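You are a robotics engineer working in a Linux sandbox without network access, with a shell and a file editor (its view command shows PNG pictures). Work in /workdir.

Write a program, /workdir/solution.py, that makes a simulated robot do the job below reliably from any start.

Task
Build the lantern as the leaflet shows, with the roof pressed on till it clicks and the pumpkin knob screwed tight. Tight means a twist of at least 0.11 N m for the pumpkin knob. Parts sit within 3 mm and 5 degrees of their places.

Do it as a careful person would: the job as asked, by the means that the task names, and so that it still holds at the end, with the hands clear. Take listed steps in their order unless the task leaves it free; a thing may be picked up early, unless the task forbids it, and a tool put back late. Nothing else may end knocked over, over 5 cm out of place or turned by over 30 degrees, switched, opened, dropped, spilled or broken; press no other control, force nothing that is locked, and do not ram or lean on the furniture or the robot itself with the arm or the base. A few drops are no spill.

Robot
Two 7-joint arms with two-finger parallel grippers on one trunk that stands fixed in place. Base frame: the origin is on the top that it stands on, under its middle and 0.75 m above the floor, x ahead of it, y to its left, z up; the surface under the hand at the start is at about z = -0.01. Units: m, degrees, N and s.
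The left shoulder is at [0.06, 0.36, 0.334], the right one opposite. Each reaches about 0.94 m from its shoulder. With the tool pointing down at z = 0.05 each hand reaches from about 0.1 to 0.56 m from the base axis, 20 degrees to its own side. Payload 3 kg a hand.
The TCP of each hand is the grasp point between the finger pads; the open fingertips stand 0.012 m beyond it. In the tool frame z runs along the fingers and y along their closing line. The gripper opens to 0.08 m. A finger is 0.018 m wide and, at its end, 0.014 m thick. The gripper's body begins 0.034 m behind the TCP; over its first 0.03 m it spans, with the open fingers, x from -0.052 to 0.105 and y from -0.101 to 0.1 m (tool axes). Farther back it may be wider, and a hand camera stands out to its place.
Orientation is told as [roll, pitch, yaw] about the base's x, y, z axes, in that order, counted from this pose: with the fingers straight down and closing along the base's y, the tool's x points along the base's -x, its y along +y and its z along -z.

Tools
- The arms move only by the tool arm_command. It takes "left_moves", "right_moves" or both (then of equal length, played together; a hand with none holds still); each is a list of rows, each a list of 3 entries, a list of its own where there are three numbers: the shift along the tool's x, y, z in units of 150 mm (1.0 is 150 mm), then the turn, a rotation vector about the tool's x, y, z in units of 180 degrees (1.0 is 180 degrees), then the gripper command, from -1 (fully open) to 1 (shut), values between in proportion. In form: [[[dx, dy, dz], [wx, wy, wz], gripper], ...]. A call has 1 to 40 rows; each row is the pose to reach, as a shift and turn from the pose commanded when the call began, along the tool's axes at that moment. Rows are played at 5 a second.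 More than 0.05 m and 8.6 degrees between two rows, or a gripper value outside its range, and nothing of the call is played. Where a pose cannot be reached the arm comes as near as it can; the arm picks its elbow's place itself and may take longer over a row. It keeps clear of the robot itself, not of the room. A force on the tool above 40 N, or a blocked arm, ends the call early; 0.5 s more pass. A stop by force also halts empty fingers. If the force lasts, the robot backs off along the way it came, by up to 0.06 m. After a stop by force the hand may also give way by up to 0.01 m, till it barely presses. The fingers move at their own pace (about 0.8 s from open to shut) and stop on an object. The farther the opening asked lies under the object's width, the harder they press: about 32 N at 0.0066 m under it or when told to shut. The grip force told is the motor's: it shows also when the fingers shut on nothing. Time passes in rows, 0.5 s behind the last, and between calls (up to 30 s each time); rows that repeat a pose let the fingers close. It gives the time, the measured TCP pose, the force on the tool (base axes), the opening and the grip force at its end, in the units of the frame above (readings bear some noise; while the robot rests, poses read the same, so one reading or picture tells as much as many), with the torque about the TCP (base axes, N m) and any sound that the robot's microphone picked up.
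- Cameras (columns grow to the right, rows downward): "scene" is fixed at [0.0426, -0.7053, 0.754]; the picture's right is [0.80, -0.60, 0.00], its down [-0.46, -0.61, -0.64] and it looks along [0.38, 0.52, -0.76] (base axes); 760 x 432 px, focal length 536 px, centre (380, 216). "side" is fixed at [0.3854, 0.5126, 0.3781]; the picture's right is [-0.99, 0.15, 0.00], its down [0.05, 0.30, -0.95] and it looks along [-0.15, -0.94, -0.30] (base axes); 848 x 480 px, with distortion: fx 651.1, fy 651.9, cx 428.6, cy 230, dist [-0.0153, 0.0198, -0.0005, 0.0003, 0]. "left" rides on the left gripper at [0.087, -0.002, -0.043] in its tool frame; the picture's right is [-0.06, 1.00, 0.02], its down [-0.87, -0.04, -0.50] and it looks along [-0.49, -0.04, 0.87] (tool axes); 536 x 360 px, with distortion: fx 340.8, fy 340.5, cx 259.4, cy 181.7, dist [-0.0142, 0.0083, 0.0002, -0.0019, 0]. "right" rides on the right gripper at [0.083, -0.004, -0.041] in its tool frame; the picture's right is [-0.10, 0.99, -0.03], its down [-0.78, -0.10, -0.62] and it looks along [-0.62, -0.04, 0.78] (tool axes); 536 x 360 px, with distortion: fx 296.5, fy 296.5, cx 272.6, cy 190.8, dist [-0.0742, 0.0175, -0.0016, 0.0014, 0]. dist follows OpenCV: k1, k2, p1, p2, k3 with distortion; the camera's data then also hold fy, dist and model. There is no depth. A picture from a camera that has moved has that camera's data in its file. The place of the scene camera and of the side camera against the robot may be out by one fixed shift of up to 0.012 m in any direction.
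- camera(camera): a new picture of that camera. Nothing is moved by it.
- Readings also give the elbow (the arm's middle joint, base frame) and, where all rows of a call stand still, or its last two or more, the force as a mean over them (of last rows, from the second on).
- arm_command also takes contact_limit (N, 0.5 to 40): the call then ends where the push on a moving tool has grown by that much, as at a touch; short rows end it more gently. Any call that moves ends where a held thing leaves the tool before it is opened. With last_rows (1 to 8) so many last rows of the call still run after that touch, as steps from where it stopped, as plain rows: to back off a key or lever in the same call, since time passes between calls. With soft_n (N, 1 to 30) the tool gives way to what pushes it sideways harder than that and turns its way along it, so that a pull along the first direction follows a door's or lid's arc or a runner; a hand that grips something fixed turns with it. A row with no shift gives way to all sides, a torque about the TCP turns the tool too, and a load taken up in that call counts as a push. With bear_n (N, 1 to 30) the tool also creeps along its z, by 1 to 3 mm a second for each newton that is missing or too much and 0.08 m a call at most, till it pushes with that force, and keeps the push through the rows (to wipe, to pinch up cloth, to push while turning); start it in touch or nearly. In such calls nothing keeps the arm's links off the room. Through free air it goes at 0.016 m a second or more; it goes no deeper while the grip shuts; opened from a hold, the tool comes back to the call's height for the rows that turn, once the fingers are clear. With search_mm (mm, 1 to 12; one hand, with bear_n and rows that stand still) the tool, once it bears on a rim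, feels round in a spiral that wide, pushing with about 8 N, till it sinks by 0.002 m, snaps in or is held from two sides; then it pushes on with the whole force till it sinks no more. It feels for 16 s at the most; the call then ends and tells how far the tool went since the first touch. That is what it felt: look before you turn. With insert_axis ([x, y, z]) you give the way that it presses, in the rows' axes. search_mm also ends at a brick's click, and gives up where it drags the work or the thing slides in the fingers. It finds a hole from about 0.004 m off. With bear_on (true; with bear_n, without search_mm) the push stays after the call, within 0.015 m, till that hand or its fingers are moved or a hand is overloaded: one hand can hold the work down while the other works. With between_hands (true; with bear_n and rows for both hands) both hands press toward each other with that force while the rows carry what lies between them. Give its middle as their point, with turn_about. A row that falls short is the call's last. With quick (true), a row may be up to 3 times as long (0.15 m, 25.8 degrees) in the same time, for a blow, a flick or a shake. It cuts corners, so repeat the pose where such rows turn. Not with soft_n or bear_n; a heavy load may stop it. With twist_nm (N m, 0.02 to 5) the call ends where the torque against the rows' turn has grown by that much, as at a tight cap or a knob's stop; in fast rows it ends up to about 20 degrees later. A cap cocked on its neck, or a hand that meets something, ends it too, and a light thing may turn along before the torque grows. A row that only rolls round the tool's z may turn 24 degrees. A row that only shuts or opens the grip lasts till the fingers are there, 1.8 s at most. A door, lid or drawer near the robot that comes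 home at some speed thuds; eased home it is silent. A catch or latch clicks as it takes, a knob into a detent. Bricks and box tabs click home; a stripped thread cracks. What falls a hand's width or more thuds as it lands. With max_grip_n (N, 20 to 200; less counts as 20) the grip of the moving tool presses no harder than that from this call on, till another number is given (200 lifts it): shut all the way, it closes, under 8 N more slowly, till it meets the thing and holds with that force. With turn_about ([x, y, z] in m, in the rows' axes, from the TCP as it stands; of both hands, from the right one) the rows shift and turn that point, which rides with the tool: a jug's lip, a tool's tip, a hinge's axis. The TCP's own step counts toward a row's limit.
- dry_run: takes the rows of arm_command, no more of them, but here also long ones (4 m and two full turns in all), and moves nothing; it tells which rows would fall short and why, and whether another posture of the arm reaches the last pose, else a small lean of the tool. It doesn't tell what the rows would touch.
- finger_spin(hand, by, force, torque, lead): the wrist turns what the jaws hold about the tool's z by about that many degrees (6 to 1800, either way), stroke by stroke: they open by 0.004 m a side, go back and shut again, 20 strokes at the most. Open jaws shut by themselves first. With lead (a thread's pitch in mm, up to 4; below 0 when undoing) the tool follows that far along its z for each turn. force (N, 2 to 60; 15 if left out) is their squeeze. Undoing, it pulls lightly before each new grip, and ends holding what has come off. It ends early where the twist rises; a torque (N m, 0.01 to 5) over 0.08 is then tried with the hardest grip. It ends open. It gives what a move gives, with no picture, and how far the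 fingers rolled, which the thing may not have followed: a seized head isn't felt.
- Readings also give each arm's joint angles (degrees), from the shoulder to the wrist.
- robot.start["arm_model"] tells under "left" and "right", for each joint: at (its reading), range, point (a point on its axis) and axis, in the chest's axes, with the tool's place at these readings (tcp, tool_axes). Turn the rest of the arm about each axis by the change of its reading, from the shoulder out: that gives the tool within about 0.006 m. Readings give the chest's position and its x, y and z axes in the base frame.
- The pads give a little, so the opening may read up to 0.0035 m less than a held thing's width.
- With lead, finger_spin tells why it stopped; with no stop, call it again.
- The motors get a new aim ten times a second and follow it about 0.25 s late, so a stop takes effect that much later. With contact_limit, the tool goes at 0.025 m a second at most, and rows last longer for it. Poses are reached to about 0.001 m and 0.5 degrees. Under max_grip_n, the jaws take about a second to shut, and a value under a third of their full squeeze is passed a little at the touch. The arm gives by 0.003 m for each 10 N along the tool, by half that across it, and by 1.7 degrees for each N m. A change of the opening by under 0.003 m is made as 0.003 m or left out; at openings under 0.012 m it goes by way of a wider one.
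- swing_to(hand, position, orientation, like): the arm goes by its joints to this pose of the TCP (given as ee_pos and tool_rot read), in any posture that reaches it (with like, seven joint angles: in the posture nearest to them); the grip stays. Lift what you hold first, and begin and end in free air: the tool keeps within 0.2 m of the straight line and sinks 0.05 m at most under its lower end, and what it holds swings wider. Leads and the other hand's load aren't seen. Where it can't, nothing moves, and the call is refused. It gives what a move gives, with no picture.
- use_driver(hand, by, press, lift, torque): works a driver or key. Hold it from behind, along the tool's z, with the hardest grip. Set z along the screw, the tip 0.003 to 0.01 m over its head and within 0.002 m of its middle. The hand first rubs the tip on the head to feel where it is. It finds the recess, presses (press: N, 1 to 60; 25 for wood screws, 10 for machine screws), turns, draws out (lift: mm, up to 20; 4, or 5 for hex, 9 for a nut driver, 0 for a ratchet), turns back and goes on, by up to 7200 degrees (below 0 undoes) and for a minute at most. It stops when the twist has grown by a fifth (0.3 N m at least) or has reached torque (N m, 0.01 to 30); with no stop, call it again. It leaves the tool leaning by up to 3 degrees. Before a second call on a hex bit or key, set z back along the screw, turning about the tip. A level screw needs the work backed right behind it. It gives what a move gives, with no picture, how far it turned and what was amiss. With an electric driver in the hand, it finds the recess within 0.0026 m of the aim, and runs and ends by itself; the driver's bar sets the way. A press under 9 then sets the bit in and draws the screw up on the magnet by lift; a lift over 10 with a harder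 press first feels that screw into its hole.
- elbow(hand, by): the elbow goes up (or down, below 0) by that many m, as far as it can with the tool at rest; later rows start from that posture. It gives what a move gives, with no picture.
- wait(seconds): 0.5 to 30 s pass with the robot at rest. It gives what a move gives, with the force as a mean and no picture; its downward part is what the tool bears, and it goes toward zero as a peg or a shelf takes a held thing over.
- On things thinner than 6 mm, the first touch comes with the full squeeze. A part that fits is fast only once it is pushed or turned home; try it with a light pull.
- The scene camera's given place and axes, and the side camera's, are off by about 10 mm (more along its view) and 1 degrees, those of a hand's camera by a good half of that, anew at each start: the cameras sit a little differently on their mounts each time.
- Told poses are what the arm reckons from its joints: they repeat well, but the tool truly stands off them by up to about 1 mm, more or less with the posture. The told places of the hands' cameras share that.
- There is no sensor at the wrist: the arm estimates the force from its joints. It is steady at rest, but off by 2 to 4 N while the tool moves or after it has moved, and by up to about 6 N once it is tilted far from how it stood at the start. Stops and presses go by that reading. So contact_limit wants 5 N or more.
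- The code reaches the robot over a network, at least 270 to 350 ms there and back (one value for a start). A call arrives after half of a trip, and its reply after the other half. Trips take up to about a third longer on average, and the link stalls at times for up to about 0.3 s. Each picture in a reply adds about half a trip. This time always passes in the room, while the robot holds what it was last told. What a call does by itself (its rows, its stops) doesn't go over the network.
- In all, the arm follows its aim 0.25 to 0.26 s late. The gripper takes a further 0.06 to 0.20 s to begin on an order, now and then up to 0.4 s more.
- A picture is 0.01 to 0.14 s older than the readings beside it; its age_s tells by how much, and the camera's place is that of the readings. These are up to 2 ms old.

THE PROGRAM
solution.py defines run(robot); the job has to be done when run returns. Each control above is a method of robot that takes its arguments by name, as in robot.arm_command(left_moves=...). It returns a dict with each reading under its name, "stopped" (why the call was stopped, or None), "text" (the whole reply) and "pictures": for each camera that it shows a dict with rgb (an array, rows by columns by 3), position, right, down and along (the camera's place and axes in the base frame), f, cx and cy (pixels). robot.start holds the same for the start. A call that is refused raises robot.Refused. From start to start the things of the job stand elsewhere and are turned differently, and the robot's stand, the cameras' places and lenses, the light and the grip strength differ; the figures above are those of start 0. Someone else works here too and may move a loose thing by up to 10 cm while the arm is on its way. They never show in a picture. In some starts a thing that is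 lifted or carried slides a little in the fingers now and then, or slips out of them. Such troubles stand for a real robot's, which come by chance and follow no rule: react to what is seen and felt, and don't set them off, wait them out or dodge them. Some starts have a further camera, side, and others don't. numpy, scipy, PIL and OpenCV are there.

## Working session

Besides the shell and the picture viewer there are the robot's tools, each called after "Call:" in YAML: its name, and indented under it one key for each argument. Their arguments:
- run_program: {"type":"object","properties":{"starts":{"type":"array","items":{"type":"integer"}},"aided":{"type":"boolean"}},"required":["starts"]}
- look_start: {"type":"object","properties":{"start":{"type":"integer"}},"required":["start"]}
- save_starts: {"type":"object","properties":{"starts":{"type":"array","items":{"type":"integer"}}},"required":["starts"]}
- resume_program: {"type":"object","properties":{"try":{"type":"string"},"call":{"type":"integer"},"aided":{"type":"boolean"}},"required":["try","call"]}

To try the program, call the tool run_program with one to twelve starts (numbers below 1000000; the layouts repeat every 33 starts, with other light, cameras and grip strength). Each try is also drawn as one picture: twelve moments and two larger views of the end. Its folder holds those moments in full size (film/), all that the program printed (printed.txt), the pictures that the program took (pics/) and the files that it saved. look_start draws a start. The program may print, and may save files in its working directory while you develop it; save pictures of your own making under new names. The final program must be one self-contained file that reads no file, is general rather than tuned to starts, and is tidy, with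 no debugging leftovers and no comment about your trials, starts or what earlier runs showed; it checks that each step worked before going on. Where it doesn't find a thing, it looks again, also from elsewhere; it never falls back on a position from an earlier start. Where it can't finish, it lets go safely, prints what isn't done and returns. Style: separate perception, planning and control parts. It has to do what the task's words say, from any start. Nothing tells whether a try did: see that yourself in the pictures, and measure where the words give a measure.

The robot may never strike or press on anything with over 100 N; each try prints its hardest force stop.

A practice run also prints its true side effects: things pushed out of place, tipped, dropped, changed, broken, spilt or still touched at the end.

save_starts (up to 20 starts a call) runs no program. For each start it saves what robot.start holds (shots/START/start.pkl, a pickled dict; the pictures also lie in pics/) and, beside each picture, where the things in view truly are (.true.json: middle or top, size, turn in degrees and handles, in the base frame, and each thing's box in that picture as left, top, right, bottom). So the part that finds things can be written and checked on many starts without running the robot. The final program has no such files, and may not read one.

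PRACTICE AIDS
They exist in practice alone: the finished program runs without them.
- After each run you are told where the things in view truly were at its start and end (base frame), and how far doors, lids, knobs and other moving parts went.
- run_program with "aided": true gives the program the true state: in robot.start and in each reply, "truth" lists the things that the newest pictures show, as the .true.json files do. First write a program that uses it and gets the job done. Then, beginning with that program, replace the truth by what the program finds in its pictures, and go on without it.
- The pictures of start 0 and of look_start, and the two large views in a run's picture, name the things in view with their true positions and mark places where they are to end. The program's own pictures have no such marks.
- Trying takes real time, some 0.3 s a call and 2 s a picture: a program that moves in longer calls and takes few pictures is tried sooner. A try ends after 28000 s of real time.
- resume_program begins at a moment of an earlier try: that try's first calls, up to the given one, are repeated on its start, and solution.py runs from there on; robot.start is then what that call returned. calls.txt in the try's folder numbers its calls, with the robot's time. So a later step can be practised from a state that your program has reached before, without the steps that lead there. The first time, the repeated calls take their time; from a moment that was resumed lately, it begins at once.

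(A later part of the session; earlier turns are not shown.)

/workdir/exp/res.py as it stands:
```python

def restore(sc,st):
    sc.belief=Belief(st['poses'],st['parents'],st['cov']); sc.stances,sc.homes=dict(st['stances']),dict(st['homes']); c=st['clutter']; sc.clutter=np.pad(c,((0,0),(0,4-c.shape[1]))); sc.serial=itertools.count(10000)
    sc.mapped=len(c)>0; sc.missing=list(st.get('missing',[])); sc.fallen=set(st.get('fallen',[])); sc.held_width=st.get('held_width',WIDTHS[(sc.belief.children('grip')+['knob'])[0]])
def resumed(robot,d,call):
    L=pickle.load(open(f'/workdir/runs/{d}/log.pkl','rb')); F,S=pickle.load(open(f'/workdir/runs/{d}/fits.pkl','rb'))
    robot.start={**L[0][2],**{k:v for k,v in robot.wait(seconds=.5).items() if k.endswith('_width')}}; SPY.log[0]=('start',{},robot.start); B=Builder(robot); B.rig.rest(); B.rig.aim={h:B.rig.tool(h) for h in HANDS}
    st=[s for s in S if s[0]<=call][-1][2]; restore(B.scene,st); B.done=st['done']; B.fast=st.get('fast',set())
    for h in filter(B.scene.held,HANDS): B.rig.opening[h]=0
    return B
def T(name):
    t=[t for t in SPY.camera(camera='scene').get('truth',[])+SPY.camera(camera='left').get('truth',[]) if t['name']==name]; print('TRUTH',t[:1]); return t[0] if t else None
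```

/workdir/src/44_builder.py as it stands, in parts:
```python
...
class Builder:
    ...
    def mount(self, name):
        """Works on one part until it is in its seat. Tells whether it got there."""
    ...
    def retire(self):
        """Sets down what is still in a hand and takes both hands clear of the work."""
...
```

```bash
cd /workdir && cut -c1-250 runs/049_start256/printed.txt | head -30; tail -22 runs/048_start256/printed.txt | cut -c1-250
```

```text
STEP knob at 2 cpu 0
Setback: the left hand cannot bring the knob to its seat
STEP knob at 2 cpu 3
Setback: the left hand cannot bring the knob to its seat
STEP knob at 2 cpu 7
Setback: the left hand cannot bring the knob to its seat
STEP knob at 2 cpu 10
Setback: the left hand cannot bring the knob to its seat
STEP knob at 2 cpu 13
Setback: the left hand cannot bring the knob to its seat
STEP knob at 2 cpu 16
Setback: the left hand cannot bring the knob to its seat
STEP knob at 2 cpu 19
Setback: the left hand cannot bring the knob to its seat
STEP knob at 2 cpu 23
Setback: the left hand cannot bring the knob to its seat
STEP knob at 2 cpu 26
Setback: the left hand cannot bring the knob to its seat
STEP knob at 2 cpu 29
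Setback: the left hand cannot bring the knob to its seat
STEP knob at 2 cpu 32
Setback: the left hand cannot bring the knob to its seat
STEP knob at 2 cpu 36
Setback: the left hand cannot bring the knob to its seat
STEP knob at 2 cpu 39
Setback: the left hand cannot bring the knob to its seat
STEP knob at 2 cpu 42
Setback: the left hand cannot bring the knob to its seat
STEP knob at 2 cpu 45
Setback: the left hand cannot bring the knob to its seat
STEP knob at 466 cpu 424
Setback: the left hand cannot bring the knob to its seat
STEP knob at 466 cpu 425
Setback: the left hand cannot bring the knob to its seat
STEP knob at 466 cpu 427
Setback: the left hand cannot bring the knob to its seat
STEP knob at 466 cpu 428
Setback: the left hand cannot bring the knob to its seat
STEP knob at 466 cpu 429
Setback: the left hand cannot bring the knob to its seat
STEP knob at 466 cpu 431
Setback: the left hand cannot bring the knob to its seat
STEP knob at 466 cpu 432
Setback: the left hand cannot bring the knob to its seat
STEP knob at 466 cpu 434
Setback: the left hand cannot bring the knob to its seat
STEP knob at 466 cpu 435
Setback: the left hand cannot bring the knob to its seat
STEP knob at 466 cpu 436
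Setback: the left hand cannot bring the knob to its seat
Not fitted: knob
                                                                                                                                                                                                                                                          
```

```bash
cd /workdir && cat t41.py; sed -n 476,536p runs/048_start256/printed.txt | cut -c1-220; cat src/31_grasps.py
```

```text
exec(open('lib2.py').read())
def settle(place,sc): 
    p=at_rest('knob',place,sc.level()); return p@pose(rot=turn(2,np.arctan2(p[2,1],p[2,0])))
for d,n in (('048_start256',466),('048_start280',1260),('048_start280',1022)):
    L,sc,P=state(d,n); hand=next(filter(sc.held,HANDS)); top=np.array([np.sin(142*DEG),0,np.cos(142*DEG)]); print(d,n)
    for it in range(5):
        t=time.time(); g=sc.grasp('knob'); m=P.stopover(hand,P.free_spots('knob'),attitudes('knob',g)) or P.stopover(hand,P.free_spots('knob'),[laid_down('knob',pose(),top)])
        if not m: print('stuck'); break
        p=settle(m.place,sc); print(' down',hand,round(m.cost,1),m.place[:3,3],m.place[:3,2],(righting_grip(p)[:3,[0,2]].T).ravel(),round(time.time()-t,1))
        sc.leave('knob','table',inverse(sc.belief.place('table'))@p); top=p[2,:3]
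        if lean_of(p)<.1: print(' upright'); break
        r=P.relay('knob')
        if r: print(' relay',r.hand,round(r.cost,1)); break
        r=P.retrieve('knob'); print(' pick',r.hand,round(r.cost,1),r.grasp[:3,2]); hand=r.hand; sc.take(hand,'knob',r.grasp,r.width)
STEP knob at 417 cpu 117
  PLAN knob [None, None]
Setback: neither hand has room to get the knob to its seat
STEP knob at 417 cpu 173
  PLAN knob [None, None]
Setback: neither hand has room to get the knob to its seat
STEP knob at 417 cpu 229
  PLAN shove [('left', 'knob', 2.0, 0, [9.0, 4.0, -21.0], [-0.9, -0.2, 0.4], [-65, 31, -25, -128, -21, 136, 167])]
  #418 arm_command left 717.4 [0.4911, 0.3603, 0.539] [0.1, -5.1, 0.0] q [  0 -25   0 115   0  85   0]  F [1.0, 0.6, -0.3] 0.0 g 0.0 33.7 
  #419 swing_to right 720.0 [0.0779, 0.1018, 0.2304] [35.6, 38.4, 41.4] q [ 41   2  31 138  54  66   8] dq 2 F [2.7, -1.2, 2.0] -0.36 g 0.043 0.0 
  #420 swing_to right 722.7 [0.4635, -0.0426, 0.5066] [28.0, 5.2, 13.7] q [  5 -12  20 109  33  83   8] dq 2 F [2.0, -2.0, 0.6] -0.07 g 0.043 0.1 
  #421 swing_to right 725.5 [0.4231, -0.424, 0.7978] [9.5, -25.1, -26.7] q [-30 -27   9  81  12 100   8] dq 2 F [0.7, -1.1, -2.2] 0.19 g 0.043 0.1 
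  #422 swing_to right 728.6 [-0.0113, -0.7639, 0.9042] [-0.1, -39.7, -99.8] q [-101  -10    0   50    0  100    0] dq 1 F [0.6, -1.9, -1.7] -0.16 g 0.043 0.1 
  #423 swing_to left 731.9 [0.2468, -0.0996, 0.2867] [-12.5, -18.1, -140.5] q [ 37  -1  24 126  22  66 -92] dq 1 F [0.5, 0.6, 1.5] -0.27 g 0.0 33.7 
  #424 swing_to left 734.8 [0.0234, -0.1327, 0.1161] [16.2, -28.9, 116.9] q [  60   24   27  124   19   56 -166] dq 2 F [1.9, 0.4, 0.6] -0.3 g 0.0 33.5 
  #426 camera left cpu 333
  update *knob=40/45~2
  #427 dry_run left {}
  #428 arm_command left 740.4 [-0.0014, -0.1169, 0.0698] [16.7, -28.8, 116.7] q [  61   28   28  128   19   47 -166]  F [-0.3, 0.0, 2.4] -0.26 g 0.0 33.7 
  #430 camera left cpu 333
  update *knob=49/58~7
  #431 arm_command left 744.7 [-0.0154, -0.1081, 0.0444] [16.7, -28.9, 116.1] q [  64   31   27  129   20   44 -167]  F [3.1, 0.7, 1.1] -0.27 g 0.0 33.7 
  #432 arm_command left 745.9 [-0.0155, -0.108, 0.0443] [16.7, -28.8, 116.2] q [  64   31   27  129   20   44 -167]  F [3.2, 0.7, 1.0] -0.27 g 0.0 33.5 
  #433 arm_command left 747.5 [-0.0156, -0.1079, 0.0431] [16.7, -28.8, 116.2] q [  64   31   27  129   20   43 -167]  F [2.8, 0.8, 0.8] -0.23 g 0.0 34.6 
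  #434 arm_command left 749.1 [-0.0154, -0.108, 0.0423] [16.7, -28.8, 116.2] q [  64   32   27  128   20   43 -167]  F [0.6, 0.9, 1.3] -0.33 g 0.0 34.2 
  #435 arm_command left 750.7 [-0.0155, -0.1081, 0.0414] [16.7, -28.8, 116.2] q [  64   32   27  128   20   43 -167]  F [0.7, 1.1, 2.5] -0.26 g 0.0 34.0 
  #436 arm_command left 752.3 [-0.0155, -0.1082, 0.0413] [16.7, -28.8, 116.2] q [  64   32   27  128   20   43 -167]  F [0.4, 1.7, 5.0] -0.26 g 0.0 34.3 
  #437 arm_command left 757.5 [0.0406, -0.1311, 0.0396] [16.7, -28.8, 116.2] q [  60   34   24  123   16   48 -169]  F [-0.1, -0.2, 0.4] -0.3 g 0.0 34.2 
  #438 arm_command left 758.7 [0.0405, -0.1311, 0.0397] [16.7, -28.8, 116.2] q [  60   34   24  123   16   48 -169]  F [-0.1, -0.3, 0.4] -0.3 g 0.0 34.3 
  #439 arm_command left 760.9 [0.061, -0.1432, 0.0929] [16.7, -28.7, 116.3] q [  59   28   24  121   17   56 -169]  F [1.2, 0.6, 0.6] -0.35 g 0.0 33.9 
STEP knob at 439 cpu 333
  #440 swing_to left 763.2 [0.1422, -0.093, 0.2346] [3.8, -0.5, 134.3] q [  70   -8    9  143    7   43 -152] dq 0 F [0.6, -1.0, -1.5] -0.29 g 0.0 33.8 
  #441 swing_to left 764.7 [0.0941, -0.0842, 0.303] [10.9, 24.4, 130.7] q [  86  -25    0  158  -14   21 -134] dq 1 F [1.2, 0.9, -1.4] -0.05 g 0.0 33.7 
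  #443 camera left cpu 334
  #444 swing_to left 771.4 [0.0663, -0.0009, 0.2784] [-32.3, 16.0, -28.8] q [ 70 -36  10 165  55  48  17] dq 1 F [1.7, 0.4, 0.0] -0.3 g 0.0 34.2 
  #446 camera left cpu 334
  find knob [0.87 0.87 0.78 0.78]
  #447 swing_to left 776.6 [0.0564, -0.1359, 0.2726] [-25.7, 14.5, -47.4] q [ 72  -5  11 136  39  52  13] dq 3 F [1.6, 0.1, -0.3] -0.24 g 0.0 34.6 
  #448 swing_to left 778.4 [0.0505, -0.1384, 0.1153] [-17.5, 26.1, -63.5] q [ 75  22   9 124  27  56   5] dq 0 F [0.9, 2.1, 0.8] -0.22 g 0.0 34.1 
  #450 camera left cpu 336
  #451 swing_to left 782.9 [0.2279, -0.1636, 0.1764] [-10.0, 17.5, -25.9] q [ 68  16   0 122  25  52  26] dq 4 F [0.5, 1.3, 0.6] -0.25 g 0.0 34.2 
  #452 swing_to left 786.4 [0.0644, -0.136, 0.1101] [24.1, 12.8, 54.7] q [104  19 -21 130  45  50 100] dq 3 F [1.2, 0.0, 0.0] -0.22 g 0.0 33.9 
  #454 camera left cpu 336
  find knob [0.93 0.93 0.93 0.84]
STEP knob at 454 cpu 337
  PLAN knob [('left', 'knob', 14.2, 30, [-1.0, 0.0, 8.0], [0.2, 0.0, 1.0], [-62, 38, -21, -124, -38, 131, -33]), None]
  #455 arm_command left 816.2 [0.0643, -0.136, 0.11] [24.1, 12.8, 54.7] q [104  19 -21 130  45  50 100]  F [1.2, 0.1, -0.1] -0.19 g 0.0428 0.0 
  #456 swing_to left 818.5 [0.1833, -0.1351, 0.0871] [10.5, 26.7, 14.4] q [ 61  25   9 124  28  49  59] dq 0 F [0.5, 0.0, 0.8] -0.32 g 0.0428 0.1 
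  #457 swing_to left 820.0 [0.0769, -0.1339, 0.0738] [0.8, 45.6, -15.3] q [ 57  32  19 121  33  60  36] dq 1 F [2.5, 1.6, 1.7] -0.36 g 0.0428 0.0 
  #459 camera left cpu 363
  update *knob=39/40~1
  #460 dry_run left {}
  #461 arm_command left 825.3 [0.0391, -0.1224, 0.0359] [0.7, 45.2, -15.3] q [ 60  35  21 124  36  52  34]  F [3.6, -0.3, 0.4] -0.51 g 0.0428 0.0 
  #463 camera left cpu 363
  update *knob=52/54~2
  #464 arm_command left 829.4 [0.0183, -0.1163, 0.015] [0.6, 44.1, -15.3] q [ 61  37  22 125  37  47  34]  F [3.6, 0.8, 1.0] -0.28 g 0.0428 0.1 
  #465 arm_command left 831.0 [0.0184, -0.1162, 0.015] [0.7, 44.1, -15.3] q [ 61  37  22 125  37  47  34]  F [3.6, 0.8, 1.0] -0.28 g 0.0295 43.7 
  #466 arm_command left 834.3 [0.0652, -0.1301, 0.0804] [0.6, 44.1, -15.3] q [ 58  30  21 123  34  57  37]  F [1.6, 0.7, 0.7] -0.46 g 0.0295 44.2 
STEP knob at 466 cpu 363
Setback: the left hand cannot bring the knob to its seat
STEP knob at 466 cpu 364
# height: of the grip on the part; lift: of the part over its seat when it arrives; entry: how deep it goes in.
Handling = namedtuple("Handling", "height lift entry")
HANDLING = {"candle": Handling(0.046, 0.11, RING_TOP - FLOOR),
            "roof": Handling(0.047, 0.05, POST_TOP - ROOF_SEAT),
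            "knob": Handling(0.013, 0.045, STUD_TOP - BOSS_TOP),
            **dict.fromkeys(PANES, Handling(0.065, 0.11, POST_TOP - FLOOR))}
APPROACH, RETREAT, NEAR, HOP, HOVER = 0.085, 0.045, 0.03, 0.015, 0.005
STROKE, LEAD = np.linspace(60, -60, 7) * DEG, MM / (2 * np.pi)  # the knob's turn for each grip, and its thread
FINGERTIPS = np.array([0.009, 0.01, 0.012])  # a corner of the shut fingers, in the tool's frame

# Ways to hold a part where it has that width, plainest first: for each cost, a row of tool poses in the part's frame.
Grips = namedtuple("Grips", "width costs tools")


def opening_for(width):
    return float(np.clip(width + 0.013, 0.026, 0.08)) if width else 0.0


def backed(tool, distance):
    return tool @ pose(-distance * UP)


def both_ways(*values):
    return np.unique(np.outer(values, (-1, 1)))


def mixes(*choices):
    """One array for each set of choices; together they run through all combinations."""
    return np.array(list(itertools.product(*choices))).T


def spins(count):
    return pose(rot=turn(2, np.arange(count) * 2 * np.pi / count))


def holds_at(x, z, tilt, roll, back):
    """Tool poses that point at (x, 0, z) from above, tilted, rolled and drawn back; in millimetres and degrees."""
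    return (pose(np.column_stack([x, 0 * x, z]) * MM, turn(0, roll * DEG) @ turn(1, tilt * DEG))
            @ pose(np.outer(back, MM * UP), TOOL_DOWN))


def grasps(name):
    """The grips with which a part can be set down."""
    if name in PANES:
        tilts, rolls, shifts, backs = (0, 10, 20, 30, 45), (0,), (0, 15, 28), (0, 6)
    elif name == "knob":
        tilts, rolls, shifts, backs = (0, 10, 18, 24, 28, 36, 44, 48, 52), (0, 8), (0, 4), (3.5, 7.5)
    elif name == "candle":
        tilts, rolls, shifts, backs = (0, 15, 25, 35, 45, 60), (0,), (0, 4), (0, 7)
    else:
        tilts, rolls, shifts, backs = (0, 10, 20), (0,), (0,), (0, 2.5)
    x, z, tilt, roll, back = mixes(both_ways(*shifts), [HANDLING[name].height / MM],
                                   both_ways(*tilts), both_ways(*rolls), backs)
    costs = 0.3 * (tilt != 0) + (tilt / 40) ** 2 + abs(roll) / 15 + np.sqrt(abs(x) / 30) + (back - backs[0]) / 8
    holds = holds_at(x, z, tilt, roll, back)[np.argsort(costs), None]
    lowest = holds[..., 2, 3] - abs(holds[..., 2, :3]) @ (FINGERTIPS + (0, opening_for(WIDTHS[name]) / 2 + 0.004, 0))
    holds = shifted(holds, (ROOF_TOP * (name == "roof") + 0.0018 - lowest[..., None]).clip(0) * UP)
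    return Grips(WIDTHS[name], np.sort(costs), spins(2 if name in PANES else 24) @ holds)


def plain_grasp(name):
    return grasps(name).tools[0, 0]


def makeshift_grasps(name):
    """Further sets of grips, for a part that lies badly or goes from hand to hand.

    The first set comes from all sides. A pane has a second, by its edges, for when it lies flat.
    """
    def grips(width, xs, zs, tilts=range(0, 360, 15), rolls=(0,), backs=(0,)):
        holds = holds_at(*mixes(xs, zs, tilts, rolls, backs))
        holds = holds[between(carried(holds, Arm.HAND), SHAPES[name].balls) > -0.004]
        return Grips(width, np.full(len(holds), 3.0), holds[:, None] @ spins(2))

    if name in PANES:
        return [grips(WIDTHS[name], both_ways(0, 32), (12, 38.5, 65)),
                grips(PANE_TOP, both_ways(0, 16, 30), (38.5,), (0,), both_ways(90), (10.7,))]
    if name == "knob":
        slants = np.array(sorted(both_ways(*range(60, 180, 10)), key=lambda slant: abs(slant - 14)))
        tools = spins(24) @ holds_at(*mixes((0,), (13,), slants, (0,), (5,)))[:, None]
        return [Grips(WIDTHS[name], (abs(slants - 14) / 80) ** 3, tools)]
    return [] if name == "roof" else [grips(WIDTHS[name], (0,), (10, 27), backs=(3.5,))]


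def attitudes(name, grasp):
    """The poses in which a held part may be left on a spot. The knob is righted in stages if need be."""
    wrist = unit(-grasp[:3, 2] * (1, 1, 0))
    leans = [0, *np.linspace(*KNOB_LEANS[1:], 8)] if name == "knob" else [0]
    return [laid_down(name, pose(), np.cos(lean) * UP + np.sin(lean) * wrist) for lean in leans]


def righting_grip(knob):
    """The tool's pose for taking up a knob that lies like this, so that it can be set down more upright."""
    bearing = np.arctan2(knob[1, 2], knob[0, 2])
    return upright(*apply(knob, 0.013 * UP), bearing + np.pi) @ holds_at(*mixes((0,), (0,), (-17,), (0,), (5,)))[0]


def sliding_grips(name, place, way):
    """Slanted grips that are only good for sliding a part that way over the table.

    The candle is taken by its top. On the knob or a lying pane the shut fingertips are set, from just above.
    """
    if name == "candle":
        x, z, tilt, roll, back = mixes(both_ways(4), (49,), range(-60, 61, 10), both_ways(0, 10, 20), (6,))
        width, tools = 0.041, spins(72) @ holds_at(x, z, tilt, roll, back)[:, None]
    else:
        spot = 0.011 * UP - 0.007 * way
        if name in PANES:
            spot = 0.002 * UP + 0.026 * unit(way - (way @ place[:3, 1]) * place[:3, 1])
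        tilt, roll = mixes(range(-50, 51, 10), both_ways(0, 14, 21, 28, 35))
        hands = spins(72) @ pose(rot=turn(0, roll * DEG) @ turn(1, tilt * DEG) @ TOOL_DOWN)[:, None]
        hover = pose(apply(place, SHAPES[name].solids[0].middle) + spot + HOVER * UP)
        width, tools = 0.0, inverse(place) @ hover @ hands @ pose(np.sign(hands[..., 2, :3].round(3)) * FINGERTIPS)
    costs = (tilt / 35) ** 2 + abs(roll) / 20
    return Grips(width, np.sort(costs), tools[np.argsort(costs)])
```

```bash
cd /workdir && cat > exp/x4.py <<'EOF'

def _run(robot):
    B=resumed(robot,'048_start256',454)
    B.MOST_STEPS=30; B.mount('knob'); B.retire(); print(B.done)
EOF
./mk exp/dev.py exp/res.py exp/x4.py; sed -n 451,455p runs/048_start256/calls.txt | cut -c1-150
```

```text
451 786.4 s swing_to
452 787.7 s wait
453 788.0 s camera
454 816.2 s arm_command
455 818.5 s swing_to
```

Call:
resume_program:
  try: "048_start256"
  call: 453
  aided: true

```text
start 256: the program ran to its end; ended at 1496 s after 408 calls; force stops 1, the hardest at 40 N; side effects: none; picture: runs/050_start256/film.png
truly, at the start (base frame, m): lantern frame middle [0.339, -0.249, 0.043], turned 168.0 degrees; battery candle middle [0.229, -0.331, 0.033], turned -124.0 degrees; orange pane middle [0.355, -0.514, 0.042], turned -5.0 degrees; green pane middle [0.368, -0.376, 0.042], turned 175.0 degrees; purple pane middle [0.364, -0.422, 0.042], turned 175.0 degrees; yellow pane middle [0.359, -0.472, 0.042], turned -5.0 degrees; lantern roof middle [0.349, -0.099, 0.028], turned -97.0 degrees; pumpkin knob middle [0.11, -0.25, 0.012], turned 106.0 degrees; thumb knob middle [0.47, 0.027, 0.017], turned 34.0 degrees; green spider leg middle [0.378, 0.091, 0.03], turned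 -97.0 degrees; sweet dish middle [0.485, 0.122, 0.012], turned 83.0 degrees; green spider leg middle [0.337, 0.096, 0.03], turned -97.0 degrees; pane holder middle [0.361, -0.447, 0.006], turned 175.0 degrees; lantern leaflet middle [0.587, -0.277, 0.13], turned -91.0 degrees; green leg holder middle [0.319, 0.126, 0.01], turned -97.0 degrees; skeleton arm middle [0.2, -0.627, 0.093], turned -97.0 degrees
truly, at the end (base frame, m): lantern frame middle [0.34, -0.248, 0.043], turned 152.0 degrees; battery candle middle [0.34, -0.248, 0.047], turned -62.0 degrees; orange pane middle [0.317, -0.291, 0.05], turned -28.0 degrees; green pane middle [0.382, -0.27, 0.05], turned -118.0 degrees; purple pane middle [0.362, -0.205, 0.05], turned 152.0 degrees; yellow pane middle [0.297, -0.226, 0.05], turned 62.0 degrees; lantern roof middle [0.34, -0.248, 0.113], turned -118.0 degrees; pumpkin knob middle [0.34, -0.248, 0.15], turned 35.0 degrees; pane holder middle [0.361, -0.448, 0.006], turned 174.0 degrees; lantern leaflet middle [0.587, -0.277, 0.13], turned -91.0 degrees; skeleton arm middle [0.2, -0.627, 0.093], turned -97.0 degrees; skeleton arm middle [0.156, -0.622, 0.093], turned -97.0 degrees; limb holder middle [0.155, -0.626, 0.032], turned -97.0 degrees; thumb knob middle [0.47, 0.027, 0.017], turned 34.0 degrees; skeleton leg middle [0.082, -0.593, 0.042], turned -97.0 degrees; green spider leg middle [0.378, 0.091, 0.03], turned -97.0 degrees
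```

```bash
cd /workdir && grep -v "^  #\|^  update\|^  misfit\|^  stroke" runs/050_start256/printed.txt | cut -c1-200 | head -70
```

```text
STEP knob at 2 cpu 0
  PLAN knob [('left', 'knob', 14.2, 30, [-1.0, 0.0, 8.0], [0.2, 0.0, 1.0], [-62, 38, -21, -124, -38, 131, -33]), None]
STEP knob at 14 cpu 24
Setback: the left hand cannot bring the knob to its seat
STEP knob at 25 cpu 28
  find knob [0.74 0.73 0.7  0.59]
  find knob [0.93 0.92 0.92 0.84]
STEP knob at 41 cpu 31
  PLAN knob [('right', 'knob', 3.2, 30, [4.0, 0.0, 11.0], [-0.9, 0.0, 0.5], [48, 21, 9, -149, 8, 147, -171]), None]
STEP knob at 57 cpu 40
STEP knob at 67 cpu 41
  find knob [0.84 0.84 0.84 0.77]
  find knob [0.86 0.86 0.85 0.76]
STEP knob at 80 cpu 44
  PLAN knob [('left', 'knob', 4.4, 30, [9.0, -2.0, 18.0], [-0.7, 0.2, -0.7], [-100, 29, 25, -137, 18, 150, -101]), ('left', 'knob', 4.4, 30, [9.0, -2.0, 18.0], [-0.7, 0.2, -0.7], [-100, 29, 25, -137, 
STEP knob at 97 cpu 119
STEP knob at 106 cpu 119
  find knob [0.85 0.82 0.82 0.76]
  find knob [0.89 0.89 0.89 0.8 ]
STEP knob at 123 cpu 123
  PLAN knob [('left', 'knob', 0.2, 30, [0.0, 0.0, 16.0], [0.0, 0.0, -1.0], [-54, 29, 0, -135, 0, 165, -10]), None]
STEP knob at 134 cpu 124
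  depth knob [[0.18, 0.05, 2.98], [0.18, 0.05, 2.92], [0.18, 0.05, 2.88], [0.18, 0.05, 3.01]]
  seated knob [[-0.04, -0.05, 0.02], [-0.04, -0.05, -0.02], [-0.04, -0.05, -0.11], [-0.04, -0.05, 0.11]]
['candle', 'yellow pane', 'purple pane', 'green pane', 'orange pane', 'roof', 'knob']
                                                                                                                                                                                                        
```

```bash
cd /workdir && grep -v "^  #\|^  update\|^  misfit\|^  stroke\|^  find" runs/048_start280/printed.txt | awk '/STEP knob/{f=1} f' | cut -c1-130 | head -90; grep -c . runs/048_start280/calls.txt; grep -n REFUSED runs/048_start280/printed.txt | cut -c1-100 | head; tail -3 runs/048_start280/calls.txt; grep "^  #" runs/048_start280/printed.txt | tail -2 | cut -c1-100
```

```text
STEP knob at 543 cpu 124
  PLAN knob [None, None]
Setback: neither hand has room to get the knob to its seat
STEP knob at 543 cpu 164
  PLAN knob [None, None]
Setback: neither hand has room to get the knob to its seat
STEP knob at 543 cpu 201
  PLAN knob [None, None]
Setback: neither hand has room to get the knob to its seat
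STEP knob at 614 cpu 332
  PLAN knob [None, None]
Setback: neither hand has room to get the knob to its seat
STEP knob at 683 cpu 485
  PLAN knob [None, None]
Setback: neither hand has room to get the knob to its seat
STEP knob at 750 cpu 645
  PLAN shove [('right', 'knob', 7.2, 0, [-2.0, -6.0, 47.0], [-0.7, -0.3, -0.6], [-46, 11, 17, -172, -52, 128, -127])]
STEP knob at 771 cpu 703
STEP knob at 788 cpu 708
  PLAN knob [None, None]
Setback: neither hand has room to get the knob to its seat
STEP knob at 788 cpu 769
  PLAN knob [None, None]
Setback: neither hand has room to get the knob to its seat
STEP knob at 788 cpu 828
  PLAN shove [('right', 'knob', 5.6, 0, [34.0, -5.0, 18.0], [-0.5, -0.7, -0.5], [-46, 11, 23, -172, -37, 128, -127])]
Setback: the knob has shifted
STEP knob at 800 cpu 940
  PLAN shove [('right', 'knob', 5.8, 0, [34.0, -5.0, 11.0], [-0.6, -0.7, -0.4], [-45, 11, 21, -172, -37, 128, -127])]
STEP knob at 816 cpu 1042
STEP knob at 834 cpu 1046
  PLAN knob [None, None]
Setback: neither hand has room to get the knob to its seat
STEP knob at 834 cpu 1090
  PLAN knob [None, None]
Setback: neither hand has room to get the knob to its seat
STEP knob at 834 cpu 1133
  PLAN shove [('right', 'knob', 5.9, 0, [13.0, -1.0, -19.0], [-1.0, -0.2, 0.1], [-42, 11, 20, -171, -30, 129, -127])]
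Setback: the right hand did not get hold of the knob
STEP knob at 847 cpu 1193
STEP knob at 862 cpu 1198
  PLAN shove [('right', 'knob', 7.3, 0, [14.0, -0.0, -18.0], [-0.9, -0.3, 0.0], [-17, 16, -6, -166, -13, 124, 41])]
STEP knob at 881 cpu 1260
STEP knob at 898 cpu 1264
  PLAN knob [None, None]
Setback: neither hand has room to get the knob to its seat
STEP knob at 898 cpu 1303
  PLAN knob [None, None]
Setback: neither hand has room to get the knob to its seat
STEP knob at 898 cpu 1341
  PLAN shove [('right', 'knob', 3.8, 0, [27.0, -3.0, -9.0], [0.1, 0.1, 1.0], [78, 67, -69, -168, 70, 95, -7])]
STEP knob at 918 cpu 1398
STEP knob at 936 cpu 1403
  PLAN knob [None, None]
Setback: neither hand has room to get the knob to its seat
STEP knob at 936 cpu 1444
  PLAN knob [None, None]
Setback: neither hand has room to get the knob to its seat
STEP knob at 936 cpu 1485
  PLAN shove [('right', 'knob', 3.9, 0, [28.0, 4.0, -8.0], [0.0, -0.1, 1.0], [91, 66, -67, -170, 70, 100, 5])]
STEP knob at 954 cpu 1549
STEP knob at 970 cpu 1554
  PLAN knob [None, None]
Setback: neither hand has room to get the knob to its seat
STEP knob at 970 cpu 1594
  PLAN knob [None, None]
Setback: neither hand has room to get the knob to its seat
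STEP knob at 970 cpu 1633
  PLAN shove [('right', 'knob', 3.5, 0, [26.0, -5.0, -10.0], [0.1, 0.0, 1.0], [82, 75, -68, -167, 73, 90, -11])]
STEP knob at 989 cpu 1695
STEP knob at 1008 cpu 1699
  PLAN knob [None, None]
Setback: neither hand has room to get the knob to its seat
STEP knob at 1008 cpu 1757
  PLAN knob [None, None]
Setback: neither hand has room to get the knob to its seat
STEP knob at 1008 cpu 1815
  PLAN knob [('right', 'knob', 6.8, 30, [5.0, 1.0, 13.0], [-1.0, -0.3, -0.0], [15, 27, -3, -164, 129, 190, 77]), None]
STEP knob at 1022 cpu 1822
STEP knob at 1045 cpu 1824
STEP knob at 1058 cpu 1829
  PLAN knob [('left', 'knob', 2.4, 30, [5.0, -0.0, 14.0], [-1.0, 0.0, -0.2], [-64, 38, 4, -116, 4, 149, 59]), None]
STEP knob at 1072 cpu 1843
STEP knob at 1080 cpu 1843
STEP knob at 1092 cpu 1847
  PLAN knob [('left', 'knob', 1.2, 30, [5.0, -0.0, 15.0], [-0.9, 0.0, -0.3], [-58, 36, -1, -121, -1, 157, 72]), None]
STEP knob at 1103 cpu 1885
STEP knob at 1111 cpu 1886
STEP knob at 1123 cpu 1890
  PLAN knob [('left', 'knob', 1.2, 30, [5.0, -0.0, 15.0], [-0.9, 0.0, -0.3], [-58, 36, -1, -120, 0, 156, 77]), None]
1326
1111:  # swing_to REFUSED it found no way there; nothing moved
1114:  # swing_to REFUSED it found no way there; nothing moved
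1115:  # swing_to REFUSED it found no way there; nothing moved
1116:  # swing_to REFUSED it found no way there; nothing moved
1117:  # swing_to REFUSED it found no way there; nothing moved
1118:  # swing_to REFUSED it found no way there; nothing moved
1119:  # swing_to REFUSED it found no way there; nothing moved
1324 2768.1 s arm_command
1325 2770.3 s arm_command
1326 2771.4 s arm_command
  #1332 arm_command left 2770.3 [0.3544, -0.1347, 0.0788] [-0.2, 9.0, -134.9] q [ 67  29  -7 119  -9
  #1333 arm_command left 2771.4 [0.3542, -0.135, 0.0895] [-0.1, 9.0, -134.9] q [ 67  28  -7 119  -9 
```

```bash
cd /workdir && cat > exp/x4.py <<'EOF'

def _run(robot):
    B=resumed(robot,'048_start280',1008)
    B.MOST_STEPS=40; B.mount('knob'); B.retire(); print(B.done)
EOF
./mk exp/dev.py exp/res.py exp/x4.py; grep "^  #100[5-9] " runs/048_start280/printed.txt | cut -c1-80; sed -n 997,1010p runs/048_start280/calls.txt
```

```text
  #1005 swing_to right 1956.4 [0.2485, -0.4066, 0.1024] [12.9, 42.4, 26.3] q [-1
  #1006 swing_to right 1958.8 [0.2521, -0.4662, 0.1614] [30.0, 12.5, 78.2] q [-1
  #1008 camera right cpu 1698
  #1009 arm_command right 1992.1 [0.2522, -0.4662, 0.1613] [30.0, 12.6, 78.1] q 
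997 1944.1 s swing_to
998 1945.8 s swing_to
999 1947.0 s wait
1000 1947.3 s camera
1001 1950.9 s swing_to
1002 1952.6 s swing_to
1003 1953.9 s wait
1004 1954.2 s camera
1005 1956.4 s swing_to
1006 1958.8 s swing_to
1007 1960.1 s wait
1008 1960.4 s camera
1009 1992.1 s arm_command
1010 1994.6 s swing_to
```

Call:
resume_program:
  try: "048_start280"
  call: 1008
  aided: true

```text
start 280: the program ran to its end; ended at 2897 s after 531 calls; force stops 1, the hardest at 40 N; side effects: none; picture: runs/051_start280/film.png
truly, at the start (base frame, m): lantern frame middle [0.248, -0.222, 0.042], turned -66.0 degrees; battery candle middle [0.07, -0.231, 0.032], turned -66.0 degrees; orange pane middle [0.151, 0.012, 0.041], turned 83.0 degrees; green pane middle [0.197, 0.007, 0.041], turned -97.0 degrees; purple pane middle [0.288, -0.005, 0.041], turned -97.0 degrees; yellow pane middle [0.247, 0.0, 0.041], turned 83.0 degrees; lantern roof middle [0.307, -0.422, 0.027], turned -9.0 degrees; pumpkin knob middle [0.139, -0.474, 0.011], turned 54.0 degrees; skeleton arm middle [0.192, -0.564, 0.092], turned -96.0 degrees; skeleton arm middle [0.148, -0.56, 0.092], turned -96.0 degrees; skeleton leaflet middle [0.319, -0.76, 0.129], turned -104.0 degrees; lantern leaflet middle [0.524, -0.28, 0.129], turned -96.0 degrees; limb holder middle [0.147, -0.564, 0.031], turned -96.0 degrees; thumb knob middle [0.463, 0.047, 0.016], turned 72.0 degrees; skeleton leg middle [0.073, -0.532, 0.041], turned -96.0 degrees; skeleton leg middle [0.068, -0.579, 0.041], turned -96.0 degrees
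truly, at the end (base frame, m): lantern frame middle [0.248, -0.222, 0.042], turned -70.0 degrees; battery candle middle [0.247, -0.222, 0.046], turned 179.0 degrees; orange pane middle [0.203, -0.239, 0.049], turned -69.0 degrees; green pane middle [0.265, -0.267, 0.049], turned -159.0 degrees; purple pane middle [0.293, -0.205, 0.049], turned -69.0 degrees; yellow pane middle [0.231, -0.177, 0.049], turned 21.0 degrees; lantern roof middle [0.248, -0.222, 0.112], turned 21.0 degrees; pumpkin knob middle [0.248, -0.222, 0.149], turned 58.0 degrees; pane holder middle [0.261, -0.002, 0.005], turned -97.0 degrees; lantern leaflet middle [0.524, -0.28, 0.129], turned -96.0 degrees; skeleton arm middle [0.192, -0.564, 0.092], turned -96.0 degrees; skeleton arm middle [0.148, -0.56, 0.092], turned -96.0 degrees; skull middle [-0.054, -0.516, 0.019], turned -106.0 degrees; skeleton leg middle [0.073, -0.532, 0.041], turned -96.0 degrees; thumb knob middle [0.463, 0.047, 0.016], turned 72.0 degrees; limb holder middle [0.147, -0.564, 0.031], turned -96.0 degrees
```

```bash
cd /workdir && grep -v "^  #\|^  update\|^  misfit\|^  stroke\|^  find" runs/051_start280/printed.txt | cut -c1-160 | head -70
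```

```text
STEP knob at 2 cpu 0
  PLAN knob [None, None]
Setback: neither hand has room to get the knob to its seat
STEP knob at 2 cpu 62
  PLAN knob [None, None]
Setback: neither hand has room to get the knob to its seat
STEP knob at 2 cpu 119
  PLAN knob [('right', 'knob', 6.8, 30, [5.0, 1.0, 13.0], [-1.0, -0.3, -0.0], [15, 27, -3, -164, 129, 190, 77]), None]
STEP knob at 15 cpu 126
STEP knob at 34 cpu 129
STEP knob at 50 cpu 133
  PLAN knob [('right', 'knob', 2.9, 30, [5.0, -0.0, 13.0], [-1.0, 0.0, -0.0], [38, 32, 36, -139, -35, 153, -131]), None]
STEP knob at 62 cpu 143
STEP knob at 70 cpu 144
STEP knob at 86 cpu 148
  PLAN knob [('right', 'knob', 2.6, 30, [5.0, -0.0, 13.0], [-1.0, 0.0, -0.0], [39, 34, 37, -136, -34, 150, -135]), None]
STEP knob at 98 cpu 157
STEP knob at 106 cpu 158
STEP knob at 122 cpu 162
  PLAN knob [('right', 'knob', 1.7, 30, [5.0, -0.0, 15.0], [-0.9, 0.0, -0.3], [49, 29, 26, -140, -36, 161, -135]), None]
STEP knob at 134 cpu 190
STEP knob at 143 cpu 191
STEP knob at 160 cpu 194
  PLAN knob [('left', 'knob', 4.0, 30, [5.0, -0.0, 16.0], [-0.4, 0.0, -0.9], [-45, 20, -14, -157, -54, 138, -9]), ('left', 'knob', 4.0, 30, [5.0, -0.0, 16.0], [
STEP knob at 177 cpu 217
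Setback: the left arm finds no way
STEP knob at 182 cpu 222
STEP knob at 193 cpu 222
STEP knob at 212 cpu 227
  PLAN knob [('left', 'knob', 0.7, 30, [0.0, 0.0, 16.0], [0.0, 0.0, -1.0], [-72, 28, 0, -138, 0, 166, 19]), None]
STEP knob at 224 cpu 229
  depth knob [[-0.19, -0.03, 2.87], [-0.19, -0.03, 2.61], [-0.19, -0.03, 2.77], [-0.19, -0.03, 2.7]]
  seated knob [[-0.11, 0.13, 0.38], [-0.11, 0.13, 0.06], [-0.11, 0.13, 0.26], [-0.11, 0.13, 0.18]]
['candle', 'yellow pane', 'purple pane', 'green pane', 'orange pane', 'roof', 'knob']
                                                                                                                                                                
```

```bash
cd /workdir && ./mk && cp solution.py old/final_052.py && rm -rf old/src_052 && cp -r src old/src_052; wc solution.py; grep -n "DEBUG\|truth\|pickle\|open(" solution.py; awk 'length>120' solution.py; python3 -m pyflakes solution.py 2>&1 | head; python3 - <<'EOF'
import re,ast
s=open('/workdir/solution.py').read()
t=ast.parse(s)
names=set()
for n in ast.walk(t):
    if isinstance(n,(ast.FunctionDef,ast.ClassDef)): names.add(n.name)
    if isinstance(n,ast.Name) and isinstance(n.ctx,ast.Store) and n.id.isupper(): names.add(n.id)
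    if isinstance(n,ast.Attribute) and isinstance(n.ctx,ast.Store): names.add(n.attr)
    if isinstance(n,(ast.Import,ast.ImportFrom)): names|={(a.asname or a.name) for a in n.names}
print([n for n in names if len(re.findall(r'\b'+n+r'\b',s))<2])
EOF
sed -n 1,40p solution.py; grep -n "^# =\|^# -\|print(" solution.py; md5sum solution.py
```

```text
  2596  15892 135212 solution.py
python3.13: No module named pyflakes
[]
"""Builds the toy lantern: candle, four panes, roof and pumpkin knob.

The file has four parts: geometry, perception, planning and control.
Lengths are in metres and angles in radians, except where the robot is spoken to.
"""
import itertools
from collections import namedtuple
from contextlib import suppress

import cv2
import numpy as np
from scipy import ndimage
from scipy.optimize import linear_sum_assignment
from scipy.spatial import ConvexHull, cKDTree
from scipy.spatial.transform import Rotation

# ======================================================================================
# GEOMETRY
# ======================================================================================

MM = 0.001
DEG = np.pi / 180
HANDS = ("left", "right")
UP = np.array([0.0, 0.0, 1.0])
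TOOL_DOWN = np.diag([-1.0, 1.0, -1.0])
TABLE = np.array([(-0.1, -1.0), (0.7, 0.5)])  # the corners of the area that is searched
FENCE = np.array([(-0.4, -1.0), (0.62, 0.9)])  # the arms stay in here, clear of the walls
TALLEST = 0.28  # no thing on the table is higher


def other(hand):
    return HANDS[1 - HANDS.index(hand)]


def wrap(angle, period=2 * np.pi):
    return (angle + period / 2) % period - period / 2


def unit(v):
    return v / np.maximum(np.linalg.norm(v, axis=-1, keepdims=True), 1e-12)
17:# ======================================================================================
19:# ======================================================================================
509:# ======================================================================================
511:# ======================================================================================
1281:# ======================================================================================
1283:# ======================================================================================
1880:# ======================================================================================
1882:# ======================================================================================
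2565:                print("Setback:", setback)
2593:        print("The work had to stop:", repr(error))
2596:    print("Not fitted: " + ", ".join(left_over) if left_over else "The lantern is built.")
3b719e093c89b53347aa13b09c07cd1e  solution.py
```

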